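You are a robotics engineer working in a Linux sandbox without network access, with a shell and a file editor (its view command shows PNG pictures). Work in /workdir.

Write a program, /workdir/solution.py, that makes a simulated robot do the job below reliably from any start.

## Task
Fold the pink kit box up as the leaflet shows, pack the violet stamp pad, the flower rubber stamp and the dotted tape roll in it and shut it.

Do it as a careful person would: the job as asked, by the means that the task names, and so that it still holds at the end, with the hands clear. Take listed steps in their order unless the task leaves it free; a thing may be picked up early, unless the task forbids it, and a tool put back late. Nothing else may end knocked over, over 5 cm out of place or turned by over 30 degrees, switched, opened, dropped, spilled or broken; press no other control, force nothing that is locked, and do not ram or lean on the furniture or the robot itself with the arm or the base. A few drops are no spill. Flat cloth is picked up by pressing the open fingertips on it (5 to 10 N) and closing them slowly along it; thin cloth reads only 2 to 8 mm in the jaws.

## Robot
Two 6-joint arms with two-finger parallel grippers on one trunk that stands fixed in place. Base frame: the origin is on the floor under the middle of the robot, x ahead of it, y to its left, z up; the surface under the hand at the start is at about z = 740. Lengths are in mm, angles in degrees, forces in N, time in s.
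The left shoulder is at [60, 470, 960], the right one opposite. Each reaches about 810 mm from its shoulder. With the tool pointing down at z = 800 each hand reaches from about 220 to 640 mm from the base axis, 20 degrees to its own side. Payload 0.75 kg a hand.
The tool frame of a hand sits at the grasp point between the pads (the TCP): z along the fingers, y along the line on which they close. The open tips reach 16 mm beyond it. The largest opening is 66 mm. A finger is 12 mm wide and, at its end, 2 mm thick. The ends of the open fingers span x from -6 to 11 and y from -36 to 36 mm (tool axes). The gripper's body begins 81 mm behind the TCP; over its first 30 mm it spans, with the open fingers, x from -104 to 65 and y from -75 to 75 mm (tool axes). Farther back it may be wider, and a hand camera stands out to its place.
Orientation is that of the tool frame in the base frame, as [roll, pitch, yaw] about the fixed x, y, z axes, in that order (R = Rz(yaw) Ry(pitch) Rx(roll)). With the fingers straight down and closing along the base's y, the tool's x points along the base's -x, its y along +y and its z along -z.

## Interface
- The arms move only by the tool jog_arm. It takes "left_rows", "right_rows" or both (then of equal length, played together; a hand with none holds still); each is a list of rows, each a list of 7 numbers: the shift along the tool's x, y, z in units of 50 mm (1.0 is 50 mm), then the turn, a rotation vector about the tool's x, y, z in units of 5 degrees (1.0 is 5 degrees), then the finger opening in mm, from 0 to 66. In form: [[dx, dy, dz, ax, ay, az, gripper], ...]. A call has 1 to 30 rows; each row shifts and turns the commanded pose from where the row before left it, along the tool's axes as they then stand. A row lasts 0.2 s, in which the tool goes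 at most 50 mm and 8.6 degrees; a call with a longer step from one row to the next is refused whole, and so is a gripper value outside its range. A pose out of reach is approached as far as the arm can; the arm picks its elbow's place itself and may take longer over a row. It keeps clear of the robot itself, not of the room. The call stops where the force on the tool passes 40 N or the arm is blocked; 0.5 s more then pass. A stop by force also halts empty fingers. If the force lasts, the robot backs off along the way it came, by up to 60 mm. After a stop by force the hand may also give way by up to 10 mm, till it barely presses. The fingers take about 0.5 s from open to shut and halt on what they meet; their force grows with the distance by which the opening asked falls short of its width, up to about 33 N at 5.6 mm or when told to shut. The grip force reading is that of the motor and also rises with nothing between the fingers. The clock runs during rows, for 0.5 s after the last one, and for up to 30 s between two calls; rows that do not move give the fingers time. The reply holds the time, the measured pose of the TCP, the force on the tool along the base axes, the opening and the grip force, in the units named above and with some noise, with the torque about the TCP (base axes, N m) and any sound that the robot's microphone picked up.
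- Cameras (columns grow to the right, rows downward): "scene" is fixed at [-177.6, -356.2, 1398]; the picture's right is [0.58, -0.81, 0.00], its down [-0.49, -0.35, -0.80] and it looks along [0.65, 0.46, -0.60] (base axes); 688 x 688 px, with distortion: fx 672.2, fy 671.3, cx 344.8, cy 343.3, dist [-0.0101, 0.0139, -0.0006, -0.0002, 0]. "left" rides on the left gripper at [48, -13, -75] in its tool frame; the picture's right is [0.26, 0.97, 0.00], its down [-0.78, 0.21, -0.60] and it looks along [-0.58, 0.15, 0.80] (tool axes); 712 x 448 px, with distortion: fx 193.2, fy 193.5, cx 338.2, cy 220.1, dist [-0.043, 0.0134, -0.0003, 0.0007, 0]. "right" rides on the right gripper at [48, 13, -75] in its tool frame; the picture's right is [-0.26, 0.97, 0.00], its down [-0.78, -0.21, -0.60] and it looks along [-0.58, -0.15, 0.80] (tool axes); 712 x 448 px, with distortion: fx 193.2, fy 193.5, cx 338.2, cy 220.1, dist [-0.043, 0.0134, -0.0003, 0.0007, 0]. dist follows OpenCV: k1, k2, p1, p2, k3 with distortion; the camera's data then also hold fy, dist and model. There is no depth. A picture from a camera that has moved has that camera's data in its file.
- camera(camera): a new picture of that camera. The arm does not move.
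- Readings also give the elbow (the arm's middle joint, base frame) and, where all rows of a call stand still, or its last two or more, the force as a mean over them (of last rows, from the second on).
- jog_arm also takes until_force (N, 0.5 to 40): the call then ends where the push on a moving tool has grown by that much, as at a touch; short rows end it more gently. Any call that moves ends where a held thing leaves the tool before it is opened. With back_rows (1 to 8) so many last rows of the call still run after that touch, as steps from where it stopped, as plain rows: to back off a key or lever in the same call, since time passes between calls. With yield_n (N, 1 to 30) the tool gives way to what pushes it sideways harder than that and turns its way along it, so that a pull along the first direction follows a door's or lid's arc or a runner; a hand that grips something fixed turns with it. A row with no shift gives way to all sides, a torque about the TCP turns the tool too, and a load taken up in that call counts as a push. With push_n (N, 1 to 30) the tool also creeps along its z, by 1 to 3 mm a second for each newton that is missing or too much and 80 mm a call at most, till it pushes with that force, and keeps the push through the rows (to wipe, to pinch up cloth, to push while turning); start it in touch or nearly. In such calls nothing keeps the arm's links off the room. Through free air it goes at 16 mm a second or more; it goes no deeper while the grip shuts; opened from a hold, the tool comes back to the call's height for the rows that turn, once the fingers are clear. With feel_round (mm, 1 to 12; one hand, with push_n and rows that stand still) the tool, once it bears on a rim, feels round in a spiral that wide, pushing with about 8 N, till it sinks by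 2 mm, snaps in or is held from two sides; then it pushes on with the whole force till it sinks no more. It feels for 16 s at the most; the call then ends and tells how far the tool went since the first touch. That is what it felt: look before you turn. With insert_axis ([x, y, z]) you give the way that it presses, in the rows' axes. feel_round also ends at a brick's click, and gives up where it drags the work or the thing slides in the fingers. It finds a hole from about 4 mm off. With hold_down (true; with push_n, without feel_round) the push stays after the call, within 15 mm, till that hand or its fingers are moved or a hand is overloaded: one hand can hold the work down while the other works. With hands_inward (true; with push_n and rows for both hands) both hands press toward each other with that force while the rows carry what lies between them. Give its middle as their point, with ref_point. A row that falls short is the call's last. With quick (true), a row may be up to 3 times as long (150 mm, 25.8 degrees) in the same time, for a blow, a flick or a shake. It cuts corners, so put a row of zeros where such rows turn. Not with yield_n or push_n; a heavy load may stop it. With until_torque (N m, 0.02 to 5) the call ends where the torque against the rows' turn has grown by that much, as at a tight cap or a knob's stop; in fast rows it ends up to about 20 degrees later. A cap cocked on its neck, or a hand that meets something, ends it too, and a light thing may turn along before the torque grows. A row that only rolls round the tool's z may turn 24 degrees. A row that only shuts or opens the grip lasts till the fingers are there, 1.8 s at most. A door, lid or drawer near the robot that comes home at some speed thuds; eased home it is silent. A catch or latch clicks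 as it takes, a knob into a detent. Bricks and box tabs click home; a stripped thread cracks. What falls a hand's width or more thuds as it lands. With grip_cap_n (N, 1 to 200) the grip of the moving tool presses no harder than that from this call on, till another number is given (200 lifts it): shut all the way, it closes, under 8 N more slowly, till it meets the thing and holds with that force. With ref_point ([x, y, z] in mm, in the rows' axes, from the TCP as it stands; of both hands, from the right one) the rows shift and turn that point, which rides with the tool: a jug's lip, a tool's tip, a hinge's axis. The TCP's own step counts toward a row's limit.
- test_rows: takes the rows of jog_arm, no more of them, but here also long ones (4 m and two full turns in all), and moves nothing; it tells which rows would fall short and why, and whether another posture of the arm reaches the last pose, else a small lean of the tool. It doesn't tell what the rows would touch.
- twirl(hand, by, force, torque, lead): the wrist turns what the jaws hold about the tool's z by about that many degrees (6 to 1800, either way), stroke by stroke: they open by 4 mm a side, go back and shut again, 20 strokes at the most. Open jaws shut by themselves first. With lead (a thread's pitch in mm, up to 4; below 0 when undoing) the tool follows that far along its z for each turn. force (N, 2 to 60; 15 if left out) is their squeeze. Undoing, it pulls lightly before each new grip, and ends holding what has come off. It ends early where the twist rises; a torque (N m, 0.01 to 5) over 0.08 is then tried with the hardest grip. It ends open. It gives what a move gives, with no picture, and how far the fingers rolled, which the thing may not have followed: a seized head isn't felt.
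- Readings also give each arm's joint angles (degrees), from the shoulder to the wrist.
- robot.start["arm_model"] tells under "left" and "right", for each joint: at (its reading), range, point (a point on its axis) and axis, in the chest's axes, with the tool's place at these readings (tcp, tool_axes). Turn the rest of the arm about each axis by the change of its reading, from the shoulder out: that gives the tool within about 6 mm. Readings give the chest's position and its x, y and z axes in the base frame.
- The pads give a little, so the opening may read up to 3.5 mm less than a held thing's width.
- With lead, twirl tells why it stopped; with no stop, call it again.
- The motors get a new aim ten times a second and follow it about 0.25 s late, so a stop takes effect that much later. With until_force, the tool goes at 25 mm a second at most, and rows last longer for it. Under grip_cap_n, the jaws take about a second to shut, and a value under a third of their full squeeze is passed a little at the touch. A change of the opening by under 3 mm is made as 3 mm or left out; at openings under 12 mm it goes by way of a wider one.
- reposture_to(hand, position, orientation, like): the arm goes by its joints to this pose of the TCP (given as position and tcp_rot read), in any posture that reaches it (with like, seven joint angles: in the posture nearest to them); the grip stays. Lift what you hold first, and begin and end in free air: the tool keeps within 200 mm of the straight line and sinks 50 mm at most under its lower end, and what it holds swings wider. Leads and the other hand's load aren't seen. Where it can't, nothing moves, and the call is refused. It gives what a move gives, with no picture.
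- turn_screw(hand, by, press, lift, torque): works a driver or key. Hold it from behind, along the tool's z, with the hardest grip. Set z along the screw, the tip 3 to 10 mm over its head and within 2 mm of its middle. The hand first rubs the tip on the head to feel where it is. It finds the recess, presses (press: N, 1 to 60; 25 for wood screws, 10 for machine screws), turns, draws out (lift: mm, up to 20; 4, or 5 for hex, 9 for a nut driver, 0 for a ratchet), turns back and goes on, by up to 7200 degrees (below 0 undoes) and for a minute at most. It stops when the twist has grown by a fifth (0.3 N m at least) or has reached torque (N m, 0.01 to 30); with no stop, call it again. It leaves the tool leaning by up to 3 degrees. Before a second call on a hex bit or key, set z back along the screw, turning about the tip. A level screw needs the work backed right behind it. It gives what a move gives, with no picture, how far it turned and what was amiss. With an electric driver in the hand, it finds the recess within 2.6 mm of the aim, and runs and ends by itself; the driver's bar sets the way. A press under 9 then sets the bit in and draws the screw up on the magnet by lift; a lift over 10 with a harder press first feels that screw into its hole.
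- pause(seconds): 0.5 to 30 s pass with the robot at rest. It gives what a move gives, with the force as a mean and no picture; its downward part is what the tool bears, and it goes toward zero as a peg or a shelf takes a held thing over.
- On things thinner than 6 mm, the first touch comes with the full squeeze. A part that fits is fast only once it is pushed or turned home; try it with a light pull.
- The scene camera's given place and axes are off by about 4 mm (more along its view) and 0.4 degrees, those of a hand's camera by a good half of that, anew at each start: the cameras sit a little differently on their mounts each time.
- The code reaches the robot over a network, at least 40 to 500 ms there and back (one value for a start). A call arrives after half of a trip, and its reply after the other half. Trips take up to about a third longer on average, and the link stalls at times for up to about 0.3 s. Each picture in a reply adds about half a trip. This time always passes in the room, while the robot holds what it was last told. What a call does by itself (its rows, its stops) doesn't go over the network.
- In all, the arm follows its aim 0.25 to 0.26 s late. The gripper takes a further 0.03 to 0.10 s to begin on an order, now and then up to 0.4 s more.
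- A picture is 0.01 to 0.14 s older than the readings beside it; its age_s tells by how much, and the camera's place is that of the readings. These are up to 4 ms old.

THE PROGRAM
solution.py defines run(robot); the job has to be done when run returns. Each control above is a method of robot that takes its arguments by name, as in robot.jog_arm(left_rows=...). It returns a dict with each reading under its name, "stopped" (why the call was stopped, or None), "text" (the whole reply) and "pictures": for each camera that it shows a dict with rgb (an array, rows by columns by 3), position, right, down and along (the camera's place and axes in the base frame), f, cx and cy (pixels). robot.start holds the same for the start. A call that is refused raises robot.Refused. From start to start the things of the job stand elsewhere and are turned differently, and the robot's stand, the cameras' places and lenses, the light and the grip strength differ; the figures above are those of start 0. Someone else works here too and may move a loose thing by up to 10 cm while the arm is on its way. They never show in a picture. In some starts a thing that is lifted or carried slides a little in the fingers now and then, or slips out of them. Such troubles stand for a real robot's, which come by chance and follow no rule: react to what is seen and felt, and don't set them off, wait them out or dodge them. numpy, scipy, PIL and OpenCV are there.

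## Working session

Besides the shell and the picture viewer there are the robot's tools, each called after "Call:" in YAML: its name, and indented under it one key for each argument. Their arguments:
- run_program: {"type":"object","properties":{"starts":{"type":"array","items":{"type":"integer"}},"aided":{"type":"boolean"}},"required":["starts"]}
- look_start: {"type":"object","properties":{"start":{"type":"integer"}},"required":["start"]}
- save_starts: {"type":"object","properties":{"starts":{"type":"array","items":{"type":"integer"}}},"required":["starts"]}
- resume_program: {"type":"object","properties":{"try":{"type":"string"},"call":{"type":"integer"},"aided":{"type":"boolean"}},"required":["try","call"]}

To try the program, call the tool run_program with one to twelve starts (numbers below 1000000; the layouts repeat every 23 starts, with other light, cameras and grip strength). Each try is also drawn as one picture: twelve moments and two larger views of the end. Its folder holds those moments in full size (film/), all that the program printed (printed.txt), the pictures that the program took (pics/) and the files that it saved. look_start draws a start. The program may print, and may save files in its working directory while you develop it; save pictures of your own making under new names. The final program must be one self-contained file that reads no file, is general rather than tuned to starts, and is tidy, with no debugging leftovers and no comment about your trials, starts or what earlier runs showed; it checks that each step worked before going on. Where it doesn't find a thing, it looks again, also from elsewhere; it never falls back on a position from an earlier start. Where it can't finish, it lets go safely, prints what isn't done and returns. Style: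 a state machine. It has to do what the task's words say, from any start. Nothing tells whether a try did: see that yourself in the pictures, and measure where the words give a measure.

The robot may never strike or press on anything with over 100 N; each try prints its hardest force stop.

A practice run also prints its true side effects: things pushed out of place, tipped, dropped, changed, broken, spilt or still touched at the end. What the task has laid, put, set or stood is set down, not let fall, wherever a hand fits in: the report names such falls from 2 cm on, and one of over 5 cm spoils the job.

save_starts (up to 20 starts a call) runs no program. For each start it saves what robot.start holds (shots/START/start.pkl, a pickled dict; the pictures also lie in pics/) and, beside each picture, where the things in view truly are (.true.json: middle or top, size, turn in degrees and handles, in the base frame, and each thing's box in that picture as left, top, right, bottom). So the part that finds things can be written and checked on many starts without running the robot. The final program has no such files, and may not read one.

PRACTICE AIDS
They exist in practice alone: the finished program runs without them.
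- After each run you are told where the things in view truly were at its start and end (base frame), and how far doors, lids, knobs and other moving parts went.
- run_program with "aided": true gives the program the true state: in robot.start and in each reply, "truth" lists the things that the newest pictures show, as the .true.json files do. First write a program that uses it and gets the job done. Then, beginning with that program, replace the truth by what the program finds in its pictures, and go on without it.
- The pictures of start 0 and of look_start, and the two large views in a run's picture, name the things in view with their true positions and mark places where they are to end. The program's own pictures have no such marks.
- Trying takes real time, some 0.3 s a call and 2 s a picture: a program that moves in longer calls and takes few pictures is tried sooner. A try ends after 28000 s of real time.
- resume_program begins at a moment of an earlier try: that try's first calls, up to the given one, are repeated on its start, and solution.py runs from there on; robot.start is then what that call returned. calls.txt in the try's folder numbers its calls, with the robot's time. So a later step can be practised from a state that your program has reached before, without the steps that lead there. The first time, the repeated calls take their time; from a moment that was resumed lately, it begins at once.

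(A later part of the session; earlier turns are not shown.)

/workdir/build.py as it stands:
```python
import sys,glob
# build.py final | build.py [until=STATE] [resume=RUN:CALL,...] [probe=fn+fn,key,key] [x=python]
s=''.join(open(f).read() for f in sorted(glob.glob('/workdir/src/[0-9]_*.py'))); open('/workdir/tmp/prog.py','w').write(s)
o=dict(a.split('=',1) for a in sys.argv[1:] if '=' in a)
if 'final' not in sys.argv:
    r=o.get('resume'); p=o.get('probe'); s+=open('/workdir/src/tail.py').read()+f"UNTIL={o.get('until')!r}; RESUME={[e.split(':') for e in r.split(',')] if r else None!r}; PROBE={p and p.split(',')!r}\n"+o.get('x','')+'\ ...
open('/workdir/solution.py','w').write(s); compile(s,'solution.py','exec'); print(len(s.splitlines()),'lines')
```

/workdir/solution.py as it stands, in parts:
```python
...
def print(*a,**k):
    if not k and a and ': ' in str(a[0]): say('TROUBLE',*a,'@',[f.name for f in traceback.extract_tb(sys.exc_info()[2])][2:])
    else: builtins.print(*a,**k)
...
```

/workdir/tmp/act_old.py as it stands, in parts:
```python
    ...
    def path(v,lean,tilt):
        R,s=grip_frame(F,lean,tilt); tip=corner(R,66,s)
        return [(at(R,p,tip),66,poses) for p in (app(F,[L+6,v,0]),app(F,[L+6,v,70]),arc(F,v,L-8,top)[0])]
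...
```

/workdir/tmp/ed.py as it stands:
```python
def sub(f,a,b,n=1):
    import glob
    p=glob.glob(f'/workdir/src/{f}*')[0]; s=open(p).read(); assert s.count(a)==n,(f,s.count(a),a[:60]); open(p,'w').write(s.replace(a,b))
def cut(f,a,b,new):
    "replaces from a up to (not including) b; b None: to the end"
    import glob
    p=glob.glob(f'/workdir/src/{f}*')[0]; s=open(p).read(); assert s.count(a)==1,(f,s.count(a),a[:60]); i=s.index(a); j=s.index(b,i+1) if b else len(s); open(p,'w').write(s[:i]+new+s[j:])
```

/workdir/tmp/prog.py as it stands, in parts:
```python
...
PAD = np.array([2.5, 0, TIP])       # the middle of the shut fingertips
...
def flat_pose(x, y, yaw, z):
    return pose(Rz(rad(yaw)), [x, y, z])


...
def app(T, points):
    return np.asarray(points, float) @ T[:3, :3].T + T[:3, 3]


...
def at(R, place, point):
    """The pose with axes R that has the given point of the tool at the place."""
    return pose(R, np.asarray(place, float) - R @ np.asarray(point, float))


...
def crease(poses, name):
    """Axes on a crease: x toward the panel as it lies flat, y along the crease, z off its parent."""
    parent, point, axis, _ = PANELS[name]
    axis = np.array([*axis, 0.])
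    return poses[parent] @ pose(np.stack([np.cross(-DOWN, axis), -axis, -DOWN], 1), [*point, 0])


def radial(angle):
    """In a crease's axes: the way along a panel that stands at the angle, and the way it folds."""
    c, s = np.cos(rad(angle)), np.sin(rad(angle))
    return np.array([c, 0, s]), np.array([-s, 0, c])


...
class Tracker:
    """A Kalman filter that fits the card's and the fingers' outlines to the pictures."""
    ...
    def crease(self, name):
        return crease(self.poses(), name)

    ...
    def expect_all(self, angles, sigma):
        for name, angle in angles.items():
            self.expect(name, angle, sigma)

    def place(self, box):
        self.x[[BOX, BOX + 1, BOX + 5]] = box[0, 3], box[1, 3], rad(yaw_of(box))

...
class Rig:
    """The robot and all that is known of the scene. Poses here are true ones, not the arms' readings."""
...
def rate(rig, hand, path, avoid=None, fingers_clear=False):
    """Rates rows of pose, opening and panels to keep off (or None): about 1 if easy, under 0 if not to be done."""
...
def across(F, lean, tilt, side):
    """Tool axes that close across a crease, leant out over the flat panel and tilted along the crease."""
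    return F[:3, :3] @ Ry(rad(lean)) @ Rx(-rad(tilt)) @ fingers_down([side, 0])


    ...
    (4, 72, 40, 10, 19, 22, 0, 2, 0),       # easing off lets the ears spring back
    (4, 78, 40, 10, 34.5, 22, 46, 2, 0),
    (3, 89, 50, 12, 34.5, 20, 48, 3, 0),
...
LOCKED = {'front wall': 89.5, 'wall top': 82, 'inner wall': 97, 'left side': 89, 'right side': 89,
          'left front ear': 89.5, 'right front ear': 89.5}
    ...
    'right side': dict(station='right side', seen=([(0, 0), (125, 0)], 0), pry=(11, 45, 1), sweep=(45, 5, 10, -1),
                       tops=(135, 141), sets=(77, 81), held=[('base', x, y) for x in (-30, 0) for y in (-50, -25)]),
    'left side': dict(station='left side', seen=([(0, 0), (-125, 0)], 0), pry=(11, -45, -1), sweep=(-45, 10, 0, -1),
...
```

```bash
cd /workdir; cat $(ls -d runs/07*_start108 | tail -1)/dev.txt | cut -c1-150 | head -70
```

```text
398 resumed
401 borrowed bw=-0 fw=52 iw=70 lbe=87 lfe=88 ls=82 rbe=87 rfe=80 rs=80 wt=34
403 == fold the front 1121
407  insp [394, -60, -3]  fw 52/51.7 iw 74/70.5
431  Q lock_front fw=89 iw=110 rfe=90 rs=87 wt=49 [395, -61] r:F[4, 7, -1]m[2, 3, 4]
433  Q lock_front fw=90 iw=120 rfe=90 rs=88 wt=59 [396, -61] r:F[9, 11, -9]m[3, 2, -3]
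435  Q lock_front fw=90 iw=120 rfe=90 rs=88 wt=59 [396, -62] r:F[-3, -1, 12]m[3, 2, 0]
435 opening 8.1
437  Q lock_front fw=90 iw=120 rfe=90 rs=88 wt=60 [396, -62] l:F[0, -2, -6]m[-1, 2, -2]
439  Q lock_front fw=90 iw=120 rfe=90 rs=88 wt=60 [396, -62] l:F[1, -3, -4]m[1, 0, 1]
441  Q lock_front fw=90 iw=120 rfe=90 rs=88 wt=60 [396, -62] l:F[-1, 1, -6]m[3, 3, -2]
443  Q lock_front fw=90 iw=119 rfe=90 rs=88 wt=60 [394, -63] r:F[0, 2, 16]m[1, 0, -7]
443 stroke 10 22 9.0 0
445  Q lock_front fw=90 iw=119 rfe=90 rs=88 wt=60 [398, -63] r:F[-7, -7, 5]m[3, 0, 0]
447  Q lock_front fw=90 iw=120 rfe=90 rs=88 wt=54 [397, -65] r:F[2, 1, -6]m[4, 0, -1]
447 open 13.6
449  Q lock_front fw=90 iw=120 rfe=90 rs=88 wt=54 [396, -67] r:F[7, 10, -6]m[3, -1, -2]
449 shut 13.3
451  Q lock_front fw=90 iw=120 rfe=90 rs=88 wt=54 [393, -69] r:F[-4, -4, 10]m[0, -4, -7]
451 stroke 4 12 13.0 0
453  Q lock_front fw=90 iw=120 rfe=90 rs=88 wt=54 [395, -70] r:F[0, 1, 8]m[2, 0, 0]
455  Q lock_front fw=90 iw=121 rfe=90 rs=88 wt=51 [397, -63] r:F[5, 4, -6]m[3, 0, 1]
455 open 14.6
457  Q lock_front fw=90 iw=120 rfe=90 rs=88 wt=52 [395, -66] r:F[7, 8, -4]m[3, 0, 0]
457 shut 13.9
459  Q lock_front fw=90 iw=120 rfe=90 rs=88 wt=56 [393, -68] r:F[0, 2, 14]m[-1, -3, -7]
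459 stroke 7 18 11.2 0
461  Q lock_front fw=90 iw=120 rfe=90 rs=88 wt=58 [397, -66] r:F[-7, -5, 4]m[5, 1, 0]
463  Q lock_front fw=90 iw=120 rfe=90 rs=88 wt=55 [396, -63] r:F[2, 0, -6]m[3, 0, 0]
463 open 12.1
465  Q lock_front fw=90 iw=120 rfe=90 rs=88 wt=56 [395, -66] r:F[7, 8, 0]m[2, -1, -1]
465 shut 12.1
467  Q lock_front fw=90 iw=120 rfe=90 rs=88 wt=60 [392, -67] r:F[-1, -2, 28]m[-1, -4, -7]
467 stroke 16 32 8.7 0
469  Q lock_front fw=90 iw=120 rfe=90 rs=88 wt=60 [395, -67] r:F[-7, -8, 5]m[4, 1, 0]
471  Q lock_front fw=90 iw=120 rfe=90 rs=88 wt=54 [395, -64] r:F[1, 0, -6]m[3, 0, 0]
471 open 13.0
473  Q lock_front fw=90 iw=120 rfe=90 rs=88 wt=54 [394, -66] r:F[7, 8, 0]m[2, -1, -1]
473 shut 12.7
475  Q lock_front fw=90 iw=120 rfe=90 rs=88 wt=55 [392, -69] r:F[-4, -4, 7]m[-1, -4, -7]
475 stroke 2 8 12.7 0
477  Q lock_front fw=90 iw=120 rfe=90 rs=88 wt=55 [394, -69] r:F[1, 1, 5]m[3, 0, 0]
479  Q lock_front fw=90 iw=120 rfe=90 rs=88 wt=55 [395, -64] r:F[0, 0, -6]m[3, 0, 0]
479 open 12.7
481  Q lock_front fw=90 iw=120 rfe=90 rs=88 wt=55 [395, -65] r:F[6, 8, 0]m[2, 0, 0]
481 shut 12.7
481 ABORT
```

```bash
cd /workdir; cat > tmp/x1.py <<'E'
PLAYP=[('roll_front+lock_front','front wall,wall top,inner wall,front ear,side')]; MAXC=480; BORROW='fold the front'
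_f2=Rig.follow
def f2(rig,hand,path,**o):
    if traceback.extract_stack()[-2].name=='roll_front' and len(path)>8:
        _f2(rig,hand,path[:20],**o)
        for i in range(20,len(path),5): _f2(rig,hand,path[i:i+5],**o)
    else: _f2(rig,hand,path,**o)
Rig.follow=f2
ROLL = np.array([
    (0, 0, 12, 0, 39.3, 42, 0, 1, -4),
    (5, 17, 27, 9, 34.5, 42, 0, 1.6, -2),
    (3, 38, 25, 8, 34.5, 39, 0, 2, 0),
    (7, 82, 20, 5, 6.5, 26, 0, 3, 0),
    (3, 90, 27, 5, 8.5, 23, 0, 4, 2),
    (6, 90, 55, 11, 17.5, 20, 0, 6, 4),
    (3, 90, 64, 13, 21, 19, 0, 6, 3),
    (4, 72, 40, 10, 19, 22, 0, 2, 0),
    (4, 78, 40, 10, 22, 22, 36, 2, 0),
    (3, 89, 50, 12, 22, 20, 37, 5, 1),
    (4, 89, 68, 12, 22, 18, 37, 7, 1),
    (11, 89, 90, 13, 22, 15, 34, 7, 0),
    (5, 89, 90, 15, 34.5, 15, 44, 4, -1),
    (7, 90, 90, 42, 34.5, 10, 35, 5, -1)])
E
python3 build.py "until=fold the left wing" resume=067_start108:398 "x=$(cat tmp/x1.py)"
```

```text
2149 lines
```

Call:
resume_program:
  try: "066_start108"
  call: 410
  aided: true

```text
start 108: the program ran to its end; ended at 1162 s after 83 calls; force stops 0; side effects: none; picture: runs/071_start108/film.png
truly, at the start (base frame, mm): pink kit box middle [395.0, 46.0, 741.0], turned 10.0 degrees; violet stamp pad middle [396.0, -212.0, 748.0], turned 149.0 degrees; pink kit box inside top [394.0, 48.0, 743.0], turned 10.0 degrees; flower rubber stamp middle [362.0, -319.0, 749.0], turned 25.0 degrees; dotted tape roll middle [560.0, -146.0, 749.0], turned -110.0 degrees; pink kit box left side middle [280.0, 25.0, 741.0], turned to -0.0 degrees (shut 90.0, open 0.0); pink kit box back wall middle [377.0, 141.0, 741.0], turned to -0.0 degrees (shut 90.0, open 0.0); pink kit box left back ear middle [263.0,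 119.0, 741.0], turned to 0.0 degrees (shut 90.0, open 0.0); pink kit box front wall middle [412.0, -49.0, 741.0], turned to -0.0 degrees (shut 90.0, open 0.0); pink kit box left front ear middle [298.0, -71.0, 741.0], turned to -0.0 degrees (shut 90.0, open 0.0); pink kit box wall top middle [417.0, -76.0, 741.0], turned to -0.0 degrees (shut 90.0, open 0.0); pink kit box right side middle [509.0, 67.0, 741.0], turned to 0.0 degrees (shut 90.0, open 0.0); pink kit box inner wall middle [422.0, -103.0, 741.0], turned to -0.0 degrees (shut 90.0, open 0.0); pink kit box right back ear middle [491.0, 161.0, 741.0], turned to 0.0 degrees (shut 90.0, open 0.0); pink kit box lid middle [361.0, 230.0, 741.0], turned to -0.0 degrees (shut 90.0, open 0.0); pink kit box left lid wing middle [257.0, 214.0, 741.0], turned to 0.0 degrees (shut 90.0, open 0.0)
truly, at the end (base frame, mm): pink kit box middle [399.0, -58.0, 742.0], turned -3.0 degrees; violet stamp pad middle [522.0, -310.0, 748.0], turned 46.0 degrees; pink kit box inside top [399.0, -56.0, 743.0], turned -3.0 degrees; flower rubber stamp middle [586.0, -372.0, 749.0], turned -89.0 degrees; pink kit box wall top middle [395.0, -126.0, 791.0], turned to 80.0 degrees (shut 90.0, open 0.0); pink kit box inner wall middle [395.0, -122.0, 768.0], turned to 99.0 degrees (shut 90.0, open 0.0); pink kit box front wall middle [395.0, -130.0, 766.0], turned to 89.5 degrees (shut 90.0, open 0.0); pink kit box left front ear middle [333.0, -123.0, 766.0], turned to 89.6 degrees (shut 90.0, open 0.0); pink kit box right side middle [491.0, -63.0, 766.0], turned to 88.7 degrees (shut 90.0, open 0.0); pink kit box left side middle [308.0, -53.0, 766.0], turned to 90.1 degrees (shut 90.0, open 0.0); pink kit box right back ear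 middle [468.0, 8.0, 767.0], turned to 87.4 degrees (shut 90.0, open 0.0); pink kit box left back ear middle [339.0, 15.0, 766.0], turned to 87.4 degrees (shut 90.0, open 0.0); pink kit box back wall middle [405.0, 38.0, 742.0], turned to 0.0 degrees (shut 90.0, open 0.0); pink kit box lid middle [410.0, 129.0, 742.0], turned to -0.0 degrees (shut 90.0, open 0.0); pink kit box right lid wing middle [515.0, 126.0, 742.0], turned to 0.1 degrees (shut 90.0, open 0.0); pink kit box left lid wing middle [305.0, 138.0, 742.0], turned to 0.1 degrees (shut 90.0, open 0.0)
truly, parts that move: pink kit box left side turns from 90 (shut) to 0 (open) degrees: -0 at the start, -0 to 91.1 on the way, 90.1 at the end; pink kit box back wall turns from 90 (shut) to 0 (open) degrees: -0 at the start, -0.5 to 0.1 on the way, 0 at the end; pink kit box left back ear turns from 90 (shut) to 0 (open) degrees: 0 at the start, 0 to 87.4 on the way, 87.4 at the end; pink kit box front wall turns from 90 (shut) to 0 (open) degrees: -0 at the start, -0 to 91.6 on the way, 89.5 at the end; pink kit box left front ear turns from 90 (shut) to 0 (open) degrees: -0 at the start, -0 to 116.7 on the way, 89.6 at the end; pink kit box wall top turns from 90 (shut) to 0 (open) degrees: -0 at the start, -0 to 98.5 on the way, 80 at the end; pink kit box right side turns from 90 (shut) to 0 (open) degrees: 0 at the start, 0 to 90.3 on the way, 88.7 at the end; pink kit box inner wall turns from 90 (shut) to 0 (open) degrees: -0 at the start, -0 to 108.7 on the way, 99 at the end
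```

```bash
cd /workdir; cat $(ls -d runs/07*_start108 | tail -1)/dev.txt | cut -c1-150 | sed -n 8,36p
```

```text
421  Q roll_front fw=-0 iw=8 lfe=88 ls=90 rfe=76 rs=80 wt=9 [395, -62] r:F[-5, -3, 5]m[0, 1, 0]
423  Q roll_front fw=91 iw=11 lfe=107 ls=90 rfe=94 rs=75 wt=17 [396, -60] r:F[-7, -14, 4]m[-1, -4, -2]
425  Q roll_front fw=92 iw=14 lfe=117 ls=90 rfe=99 rs=76 wt=32 [398, -57] r:F[-8, -18, 10]m[2, -9, -1]
427  Q roll_front fw=90 iw=11 lfe=90 ls=90 rfe=94 rs=80 wt=29 [399, -56] r:F[8, 6, -2]m[-1, 0, -3]
429  Q roll_front fw=81 iw=11 lfe=89 ls=90 rfe=87 rs=80 wt=27 [399, -56] r:F[6, 6, -2]m[-4, 1, -2]
431  Q roll_front fw=91 iw=21 lfe=99 ls=90 rfe=97 rs=80 wt=45 [399, -56] r:F[-7, -10, 9]m[-3, 0, 0]
433  Q roll_front fw=91 iw=21 lfe=99 ls=90 rfe=98 rs=86 wt=70 [399, -56] r:F[-6, -9, 11]m[-3, 0, -2]
435  Q roll_front fw=91 iw=23 lfe=99 ls=90 rfe=98 rs=87 wt=74 [399, -56] r:F[-10, -9, 16]m[-3, -2, 1]
437  Q roll_front fw=91 iw=22 lfe=96 ls=91 rfe=93 rs=90 wt=93 [399, -56] r:F[-2, -2, 8]m[-2, -2, -3]
439  Q roll_front fw=91 iw=20 lfe=92 ls=90 rfe=92 rs=90 wt=97 [399, -56] r:F[-6, -6, 6]m[0, -5, -4]
441  Q roll_front fw=90 iw=32 lfe=91 ls=90 rfe=90 rs=90 wt=98 [399, -56] r:F[-3, -3, 6]m[0, 3, 1]
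443  Q lock_front fw=90 iw=60 lfe=90 ls=90 rfe=90 rs=90 wt=97 [399, -57] r:F[5, 9, -1]m[-1, 3, 3]
445  Q lock_front fw=90 iw=109 lfe=90 ls=90 rfe=90 rs=88 wt=72 [399, -57] r:F[8, 11, -6]m[-1, 2, -3]
447  Q lock_front fw=90 iw=108 lfe=90 ls=90 rfe=90 rs=88 wt=72 [398, -58] r:F[0, 2, 16]m[-1, 1, 1]
449  Q lock_front fw=90 iw=107 lfe=90 ls=90 rfe=90 rs=88 wt=73 [399, -58] l:F[-6, 8, -4]m[0, 1, 0]
451  Q lock_front fw=90 iw=106 lfe=90 ls=90 rfe=90 rs=88 wt=74 [399, -58] l:F[0, 1, -3]m[2, -1, 1]
453  Q lock_front fw=90 iw=106 lfe=90 ls=90 rfe=90 rs=88 wt=74 [399, -58] l:F[0, 1, -6]m[-1, 1, -2]
455  Q lock_front fw=90 iw=100 lfe=90 ls=90 rfe=90 rs=89 wt=80 [399, -58] r:F[-5, -3, 26]m[-2, 1, 0]
457  Q lock_front fw=90 iw=100 lfe=90 ls=90 rfe=90 rs=89 wt=80 [399, -58] r:F[3, 3, -4]m[0, 0, 0]
459  Q lock_front fw=90 iw=99 lfe=90 ls=90 rfe=90 rs=89 wt=80 [399, -58] r:F[1, 0, -3]m[2, 0, 3]
461  Q lock_front fw=90 iw=99 lfe=90 ls=90 rfe=90 rs=89 wt=80 [399, -58] r:F[-1, 1, -5]m[-1, -2, -3]
468 fit right 0.59
468  insp [401, -57, -2]  fw 88/89.5 iw 50/99.0
472  insp [400, -58, -3] (399.0, -58.0, -3.0)
481 ABORT
```

```bash
cd /workdir/tmp; cat > e.py <<'E'
from ed import *
cut('4_',"    (4, 78, 40, 10, 34.5, 22, 46, 2, 0),","    (7, 90, 90, 42, 34.5","""    (4, 78, 40, 10, 22, 22, 36, 2, 0),
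    (3, 89, 50, 12, 22, 20, 37, 5, 1),
    (4, 89, 68, 12, 22, 18, 37, 7, 1),
    (11, 89, 90, 13, 22, 15, 34, 7, 0),
    (5, 89, 90, 15, 34.5, 15, 44, 4, -1),
""")
sub('6_',"tops=(135, 141), sets=(77, 81)","tops=(140, 143), sets=(81, 84)",1)
E
python3 e.py; cd ..; python3 build.py final; rm -rf tmp/src_old_order; cp -r src tmp/src_old_order; cp solution.py tmp/solution_old_order.py
for r in 065_start74 065_start76 065_start84; do awk '/== raise the back/{f=1} /== pack/{f=0} f' runs/$r/dev.txt | tr '\n' '|'; echo; done
cat > tmp/air.py <<'E'
from prog import *
import types
class R: pass
rig=R(); rig.tracker=Tracker(); rig.table=None
def setup(y,back,lid,x=397):
    rig.tracker.place(flat_pose(x,y,0,0)); rig.tracker.expect_all({**LOCKED,'left back ear':87,'right back ear':87,'back wall':back,'lid':lid,'flap':12},1)
if __name__=='__main__':
  for x in 397,410:
   for y in -100,-82,-40:
    for back,lid in (48,4),(52,13):
        setup(y,back,lid,x); print(x,y,back,lid)
        for name,way in ('left wing',-1),('right wing',1):
            F=rig.tracker.crease(name); out=[]
            for tau in 0,25:
              for side in 1,-1:
                path=[(at(across(F,90-a,way*(90-tau),side),app(F,27*radial(a)[0]+[0,way*219,0]),PAD),3,None) for a in (np.linspace(0,120,7) if tau else [0])]
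                out.append((tau,side,float(round(rate(rig,'left',path),2))))
            print('  ',name,out, np.round(path[0][0][:3,2],2))
        F=rig.tracker.crease('flap'); out=[]
        for tilt in -60,-45,-30,0,30,45,60:
            best=0
            for side in 1,-1:
              for a in range(12,130,6):
                if rate(rig,'left',[(at(across(F,90-a,tilt,side),app(F,20*radial(a)[0]),PAD),3,None)])<.2: break
                best=max(best,a)
            out.append((tilt,best))
        print('   flap',out)
E
cd tmp; python3 air.py
```

```text
2009 lines
731 == raise the back wall 1689|733  insp [394, -90, -1]  bw 0/-0.0 l -2/0.0|754  insp [395, -90, -1]  bw 16/15.5|777  insp [394, -92, -1]  bw 43/45.0 l 3/0.6|
658 == raise the back wall 1664|660  insp [403, -87, -2]  bw 0/-0.0 l -2/0.0|681  insp [405, -87, -2]  bw 16/16.0|704  insp [407, -86, -2]  bw 44/44.8 l 1/0.6|
682 == raise the back wall 1678|684  insp [405, -105, -1]  bw 0/-0.0 l -1/0.0|693 fit left 0.59|703  insp [406, -104, -1]  bw 16/15.6|726  insp [404, -106, -2]  bw 44/44.9 l 2/0.6|
397 -100 48 4
   left wing [(0, 1, 1.06), (0, -1, -1.7), (25, 1, -1.45), (25, -1, -1.23)] [ 0.42 -0.56 -0.71]
   right wing [(0, 1, 1.06), (0, -1, -1.12), (25, 1, -9.0), (25, -1, -9.0)] [-0.42 -0.56 -0.71]
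   flap [(-60, 0), (-45, 18), (-30, 36), (0, 60), (30, 90), (45, 114), (60, 126)]
397 -100 52 13
   left wing [(0, 1, 1.06), (0, -1, 1.06), (25, 1, -1.14), (25, -1, 0.87)] [ 0.42 -0.38 -0.82]
   right wing [(0, 1, 1.0), (0, -1, 1.06), (25, 1, -9.0), (25, -1, -9.0)] [-0.42 -0.38 -0.82]
   flap [(-60, 0), (-45, 0), (-30, 12), (0, 36), (30, 60), (45, 84), (60, 126)]
397 -82 48 4
   left wing [(0, 1, 1.06), (0, -1, -1.65), (25, 1, -1.29), (25, -1, -1.24)] [ 0.42 -0.56 -0.71]
   right wing [(0, 1, 1.06), (0, -1, -1.3), (25, 1, -9.0), (25, -1, -1.37)] [-0.42 -0.56 -0.71]
   flap [(-60, 0), (-45, 24), (-30, 36), (0, 60), (30, 96), (45, 126), (60, 126)]
397 -82 52 13
   left wing [(0, 1, 1.06), (0, -1, 1.06), (25, 1, -1.03), (25, -1, 0.76)] [ 0.42 -0.38 -0.82]
   right wing [(0, 1, 1.06), (0, -1, 1.06), (25, 1, -9.0), (25, -1, -9.0)] [-0.42 -0.38 -0.82]
   flap [(-60, 0), (-45, 0), (-30, 18), (0, 42), (30, 72), (45, 96), (60, 126)]
397 -40 48 4
   left wing [(0, 1, 1.06), (0, -1, -1.12), (25, 1, -2.09), (25, -1, -1.99)] [ 0.42 -0.56 -0.71]
   right wing [(0, 1, 1.06), (0, -1, -1.71), (25, 1, -1.08), (25, -1, -1.05)] [-0.42 -0.56 -0.71]
   flap [(-60, 0), (-45, 30), (-30, 48), (0, 78), (30, 0), (45, 126), (60, 126)]
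397 -40 52 13
   left wing [(0, 1, 1.06), (0, -1, 1.06), (25, 1, 0.29), (25, -1, 0.51)] [ 0.42 -0.38 -0.82]
   right wing [(0, 1, 1.06), (0, -1, 0.74), (25, 1, -9.0), (25, -1, -9.0)] [-0.42 -0.38 -0.82]
   flap [(-60, 0), (-45, 12), (-30, 30), (0, 54), (30, 96), (45, 126), (60, 126)]
410 -100 48 4
   left wing [(0, 1, 1.06), (0, -1, -1.7), (25, 1, -1.38), (25, -1, -1.33)] [ 0.42 -0.56 -0.71]
   right wing [(0, 1, 1.06), (0, -1, -1.05), (25, 1, -9.0), (25, -1, -9.0)] [-0.42 -0.56 -0.71]
   flap [(-60, 0), (-45, 12), (-30, 30), (0, 54), (30, 84), (45, 108), (60, 126)]
410 -100 52 13
   left wing [(0, 1, 1.06), (0, -1, 1.06), (25, 1, -1.09), (25, -1, 0.83)] [ 0.42 -0.38 -0.82]
   right wing [(0, 1, 0.7), (0, -1, 0.82), (25, 1, -9.0), (25, -1, -9.0)] [-0.42 -0.38 -0.82]
   flap [(-60, 0), (-45, 0), (-30, 0), (0, 30), (30, 60), (45, 84), (60, 126)]
410 -82 48 4
   left wing [(0, 1, 1.06), (0, -1, -1.66), (25, 1, -1.38), (25, -1, -1.33)] [ 0.42 -0.56 -0.71]
   right wing [(0, 1, 1.06), (0, -1, -1.23), (25, 1, -9.0), (25, -1, -9.0)] [-0.42 -0.56 -0.71]
   flap [(-60, 0), (-45, 18), (-30, 36), (0, 60), (30, 96), (45, 120), (60, 126)]
410 -82 52 13
   left wing [(0, 1, 1.06), (0, -1, 1.06), (25, 1, 0.09), (25, -1, 0.72)] [ 0.42 -0.38 -0.82]
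   right wing [(0, 1, 1.0), (0, -1, 1.06), (25, 1, -9.0), (25, -1, -9.0)] [-0.42 -0.38 -0.82]
   flap [(-60, 0), (-45, 0), (-30, 12), (0, 36), (30, 66), (45, 96), (60, 126)]
410 -40 48 4
   left wing [(0, 1, 1.06), (0, -1, -1.14), (25, 1, -2.45), (25, -1, -2.32)] [ 0.42 -0.56 -0.71]
   right wing [(0, 1, 1.06), (0, -1, -1.64), (25, 1, -1.3), (25, -1, -9.0)] [-0.42 -0.56 -0.71]
   flap [(-60, 0), (-45, 24), (-30, 48), (0, 72), (30, 114), (45, 126), (60, 126)]
410 -40 52 13
   left wing [(0, 1, 1.06), (0, -1, 1.06), (25, 1, 0.35), (25, -1, 0.46)] [ 0.42 -0.38 -0.82]
   right wing [(0, 1, 1.06), (0, -1, 0.76), (25, 1, -9.0), (25, -1, -9.0)] [-0.42 -0.38 -0.82]
   flap [(-60, 0), (-45, 0), (-30, 24), (0, 48), (30, 90), (45, 126), (60, 126)]
```

```bash
cd /workdir; ls; wc -l src/*.py; ls runs | tail -5; cat build.py
```

```text
build.py
dev
lib.py
mont.py
pics
runs
shots
solution.py
src
start0
tmp
   261 src/1_geometry.py
   481 src/2_vision.py
   396 src/3_rig.py
   369 src/4_fold.py
   256 src/5_move.py
   246 src/6_job.py
   117 src/tail.py
  2126 total
067_start108
068_start108
069_start108
070_start108
071_start108
import sys,glob
# build.py final | build.py [until=STATE] [resume=RUN:CALL,...] [probe=fn+fn,key,key] [x=python]
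s=''.join(open(f).read() for f in sorted(glob.glob('/workdir/src/[0-9]_*.py'))); open('/workdir/tmp/prog.py','w').write(s)
o=dict(a.split('=',1) for a in sys.argv[1:] if '=' in a)
if 'final' not in sys.argv:
    r=o.get('resume'); p=o.get('probe'); s+=open('/workdir/src/tail.py').read()+f"UNTIL={o.get('until')!r}; RESUME={[e.split(':') for e in r.split(',')] if r else None!r}; PROBE={p and p.split(',')!r}\n"+o.get('x','')+'\n'
open('/workdir/solution.py','w').write(s); compile(s,'solution.py','exec'); print(len(s.splitlines()),'lines')
```

```bash
cd /workdir; cat src/6_job.py
```

```text
# ---------------------------------------------------------------- the states of the job

# For each panel that is pried and swept: its station, the spots that it is seen from, how it is pried (inset,
# place along the crease, side) and swept (place, lean, tilt, side), the angles that it is taken to at first and
# at most, its least and wanted set, and where the box is held.
FOLDS = {
    'right side': dict(station='right side', seen=([(0, 0), (125, 0)], 0), pry=(11, 45, 1), sweep=(45, 5, 10, -1),
                       tops=(140, 143), sets=(81, 84), held=[('base', x, y) for x in (-30, 0) for y in (-50, -25)]),
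    'left side': dict(station='left side', seen=([(0, 0), (-125, 0)], 0), pry=(11, -45, -1), sweep=(-45, 10, 0, -1),
                      tops=(134, 141), sets=(77, 81), held=[('base', x, y) for x in (30, 0) for y in (-50, -25)]),
    'left wing': dict(station='lid', seen=([(0, 195), (-115, 195)], 0), pry=(18, -215, 1), sweep=(-215, 10, 0, -1),
                      tops=(149, 170), sets=(87, 91), held=[('lid', x, y) for x in (0, 30, 60) for y in (140, 165)]),
    'right wing': dict(station='lid', seen=([(0, 195), (115, 195)], 0), pry=(18, 218, 1), sweep=(215, 10, 20, 1),
                       tops=(149, 170), sets=(87, 91), held=[('lid', x, y) for x in (-40, 0) for y in (140, 165)]),
    'flap': dict(station='lid', seen=([(0, 165), (0, 280)], 1), pry=(18, 0, 1), sweep=(-40, 20, 0, 1),
                 tops=(120, 150), sets=(66, 73), held=[('lid', x, y) for x in (-40, 0, 30) for y in (140, 165)]),
}
CALIBRATION = [((340, 110, 940), 50, 0, 0), ((400, 30, 880), 60, 25, 50),
               ((330, 60, 870), 80, 20, -50), ((420, 100, 860), 30, 10, 0)]


def balance(rig, view):
    """Sets a camera's white balance so that the card has its known colour."""
    card = view.paint(rig.tracker.camera(view), outlines(rig.tracker.poses())) * (view.card > .5)
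    pixels = view.rgb[card > 0]
    colour = np.median(pixels[pixels[:, 1] <= max(np.percentile(pixels[:, 1], 20), 225)], axis=0)
    rig.gains[view.hand] = rig.gains[view.hand] * CARD_COLOUR * colour.sum() / colour


def survey(rig):
    """Finds the blank, learns the arms' errors from it, and maps the table."""
    park(rig, *HANDS)
    views = []
    for hand, way in ('left', 1), ('right', -1):
        view = find_box(rig, hand, fingers=True)
        balance(rig, view)
        for (x, y, z), toward, tilt, roll in CALIBRATION:
            middle = np.clip(app(rig.tracker.box(), MIDDLE)[1] - 90, 0, 70)
            travel(rig, hand, pose(pointing(-toward * way, tilt, roll * way), [x, y * way + middle, z]), 66)
            if not rig.tracker.update(rig.snap(hand), fingers=True):
                find_box(rig, hand, fingers=True)
        for x, y in (300, 170), (500, 170), (430, 340):
            views.append(look_down(rig, hand, np.array([x, y * way, TABLE]), [0, 1, 0], 320))
            rig.tracker.update(views[-1])
        park(rig, hand)
    inspect(rig, 'left', [MIDDLE[:2]], 1, 330)
    rig.table = Table(rig.tracker, views)


def fold_panel(rig, name):
    """Folds a side wall, a wing or the flap until it stays at its angle."""
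    way, top = FOLDS[name], None
    (first, most), (least, wanted) = way['tops'], way['sets']
    for attempt in range(8):
        inspect(rig, 'left', *way['seen'], 220, {name: (0, 105)})
        angle = rig.angle(name)
        if angle >= least or top == most and angle > least - 7:
            return
        bring_to(rig, way['station'])
        if angle < (20 if top else 9):
            pry(rig, 'left', attempt, name, *way['pry'])
            top = None
        else:
            top = min(top + (wanted - angle) / KEEPS, most) if top and angle > 60 else first
            sweep(rig, 'left', name, *way['sweep'], top, way['held'])
    raise Trouble(f'the {name} does not stay up')


def fold_ear(rig, name, wanted):
    """Turns an ear inward until it stays at about the wanted angle."""
    hand, side, part, panel = ('left', -1, 'back ears', 'front wall') if 'back' in name else (
        'right', 1, 'front', 'back wall')
    for _ in range(3):
        inspect(rig, hand, [(0, -40 * side)], 0, 240, {name: (0, 90), PANELS[name][0]: (60, 96)})
        if rig.angle(name) > wanted - 12:
            return
        bring_to(rig, part)
        twist_ear(rig, hand, name, side, wanted / KEEPS, [(panel, x, 105 * side) for x in (0, -40, 40)])
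    raise Trouble(f'the {name} does not stay in')


def fold_front(rig):
    """Raises the front wall and rolls the wall top and inner wall over the ears until the tabs click."""
    seen = [(0, -50), (0, -150)], 1, 240
    for attempt in range(10):
        if rig.angle('front wall') > 20:
            inspect(rig, 'right', *seen, {'front wall': (0, 90), 'inner wall': (0, 100)})
        if rig.angle('front wall') > 80:
            rig.tracker.expect_all(LOCKED, 1)
            inspect(rig, 'right', *seen)
            click_tabs(rig, 'right')
            if rig.clicks:
                return park(rig, 'right')
            continue
        flat = rig.angle('front wall') <= 20
        if flat:
            rig.tracker.expect('inner wall', 0, .01)
            inspect(rig, 'right', *seen, {'wall top': (0, 30)})
        bring_to(rig, 'front')
        if flat and rig.angle('wall top') < 7:
            pry(rig, 'right', attempt, 'wall top', 7, 0, -1, top=35)
        else:
            roll_front(rig, 'right', ROLL if flat else reroll(*map(rig.angle, lineage('inner wall'))))
            lock_front(rig, 'right')
    raise Trouble('the tabs do not click')


def inspect_lid(rig, hand, lid=(-6, 6)):
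    return inspect(rig, hand, [(0, 70)], 1, 330, {'back wall': (0, 90), 'lid': lid})


def raise_back(rig):
    """Stands the back wall up, with the lid on it, and holds it there until it has taken its set."""
    inspect_lid(rig, 'left')
    if rig.angle('back wall') > 33:
        return
    bring_to(rig, 'lid')
    F = rig.tracker.crease('back wall')
    hold(rig, 'right', [('base', x, y) for y in (0, -20) for x in (0, 30, -30)], lid_path(F, (15, 0), (90, 8))[::3],
         panel_poses(rig.tracker.box(), {**rig.tracker.angles(), 'back wall': 90}))
    for _ in range(3):
        if rig.angle('back wall') + .7 * rig.angle('lid') < 9:
            lift_lid(rig, 'left')
            inspect(rig, 'left', [(0, 190)], 0, 260, {'back wall': (0, 30)})
    if rig.angle('back wall') < 7:
        raise Trouble('the lid does not stay off the table')
    push_lid(rig, 'left', get_behind_lid(rig, 'left'), (90, 8))
    rig.tracker.expect('back wall', 45, 6)
    rig.wait(30)
    push_lid(rig, 'left', (90, 8), (35, 0))
    rig.go('left', pose(p=F[:3, 0] * 35) @ rig.aim('left'))
    park(rig, 'left')
    unhold(rig, 'right')
    park(rig, 'right')
    inspect_lid(rig, 'left')
    if rig.angle('back wall') < 28:
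        raise Trouble('the back wall has not come up')


def pack(rig):
    """Puts the items in the box, side by side, and sees that each lies in its place, in doubt at a second look."""
    for _ in range(8):
        view = inspect(rig, 'right', [(0, -10)], 0, 250)
        due = [item for item in rig.items if not (sight_item(rig, item, view, 2000) and is_packed(rig, item))]
        for item in sorted(due, key=lambda item: item.place is None or not floor_under(rig, item.place)):
            find_items(rig, [item])
            if not is_packed(rig, item):
                box, yaws = rig.tracker.box(), (90, 270) if item.size[0] > 50 or item.size[1] < 30 else (0, 180)
                move_item(rig, item, app(box, [*item.slot, 0]), [yaw_of(box) + yaw for yaw in yaws], 68)
                break
        else:
            return
    raise Trouble('the items do not lie in their places')


def lid_slope(rig):
    """Measures by how many degrees the lid stands open; when it is nearly shut, also from low at its sides."""
    inspect(rig, 'right', [(0, 40), (-110, 0)], 1, 300, {'lid': (0, 90), 'back wall': (30, 90)})
    if rig.angle('back wall') + rig.angle('lid') > 164:
        rig.tracker.expect('back wall', SHUT['back wall'], 1)
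        inspect(rig, 'right', [(-160, 0), (150, 0)], 0, 180, {'lid': (72, 96)})
    return 180 - rig.angle('back wall') - rig.angle('lid')


def shut(rig):
    """Brings the lid over with its wings inside the side walls, tucks the flap in and presses the lid home."""
    for _ in range(3):
        slope = lid_slope(rig)
        if slope < 4.5:
            return
        if slope > 16:
            steady(rig, 'right')
            back, lid = get_behind_lid(rig, 'left')
            push_lid(rig, 'left', (back, lid), (90, min(lid + 4, 49)), (90, 51))
            tuck(rig, 'right')
            push_lid(rig, 'left', (90, 77), (90, 90))
            rig.tracker.expect_all(SHUT, 2)
            press_lid(rig, 'left')
        else:
            rig.tracker.expect_all(SHUT, 2)
            hold(rig, 'right', [('lid', x, 228) for x in (0, -30)], [(rig.aim('left'), 66)], force=8)
            press_lid(rig, 'right')
    raise Trouble('the lid does not stay shut')


def let_go(rig):
    """Takes the load off both hands, frees the fingers and draws the hands back, the one that holds the box last."""
    for hand in sorted(HANDS, key=lambda hand: hand == rig.holder):
        for _ in range(3):
            try:
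                T = rig.now(hand)
                if T[2, 3] < above_all(rig, hand, T)[2, 3]:
                    rig.go(hand, T)
                    if rig.opening(hand) > rig.arms[hand].grip + 1:
                        rig.jaws(hand, 24 if rig.opening(hand) < 5 else 66)
                    rig.go(hand, up(T @ pose(p=[0, 0, -20]), 10), step=8)
                park(rig, hand)
                break
            except Trouble:
                continue


# state: what it does, with what; each leads to the next
STATES = {
    'survey': (survey,),
    'place the blank': (bring_to, 'right side'),
    'fold the right side': (fold_panel, 'right side'),
    'fold the left side': (fold_panel, 'left side'),
    'fold the right back ear': (fold_ear, 'right back ear', 88),
    'fold the left back ear': (fold_ear, 'left back ear', 88),
    'fold the right front ear': (fold_ear, 'right front ear', 77),
    'fold the left front ear': (fold_ear, 'left front ear', 88),
    'fold the front': (fold_front,),
    'fold the left wing': (fold_panel, 'left wing'),
    'fold the right wing': (fold_panel, 'right wing'),
    'fold the flap': (fold_panel, 'flap'),
    'raise the back wall': (raise_back,),
    'pack the items': (pack,),
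    'shut the lid': (shut,),
}
TRIES = 7


def work(rig, state):
    """Runs the state machine from the given state on."""
    names, troubles = list(STATES) + ['done'], Counter()
    while state != 'done':
        action, *arguments = STATES[state]
        before = rig.tracker.x.copy(), rig.tracker.P.copy()
        try:
            action(rig, *arguments)
            state = names[names.index(state) + 1]
        except (Trouble, rig.robot.Refused) as trouble:
            print(f'{state}: {trouble}')
            let_go(rig)
            rig.tracker.restore_arms(*before)       # pictures of a step that went wrong may have misled
            troubles[state] += 1
            if troubles[state] == TRIES:
                print('Not done:', ', '.join(names[names.index(state):-1]))
                return
    let_go(rig)
    print('The box is folded, packed and shut.')


def run(robot):
    work(Rig(robot), 'survey')
```

```bash
cd /workdir; ls tmp | head -100; ls start0/pics; ls dev pics | head -30
```

```text
a.py
a2.py
act_old.py
air.py
b.py
blank.png
blank_raw.png
c.py
cal.pkl
d.py
e.py
ed.py
edge.py
expo.py
f.py
f1.py
g.py
h.py
i.py
j.py
k.py
l.py
l2.py
leaf2.png
leaf4.png
leaf5.png
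leaf7.png
lidtest.py
lidv.py
lt2.py
m.py
m0.png
m1.png
n.py
o.py
ox.py
p.py
prog.py
prog_old.py
q.sh
roll.py
roll2.py
rolls.py
s.sh
s2.py
s3.py
s4.py
s5.py
s6.py
s7.py
search.py
slots.py
solution_066.py
solution_old_order.py
src_066
src_old_order
t.py
t1.py
v.png
v14.png
v4.png
wing.py
x1.py
000_left.json
000_left.png
000_right.json
000_right.png
000_scene.json
000_scene.png
dev:
__pycache__
act.py
ctl.py
flat.py
kin.py
model.py
paths.py
plan.py
rob.py
track.py

pics:
```

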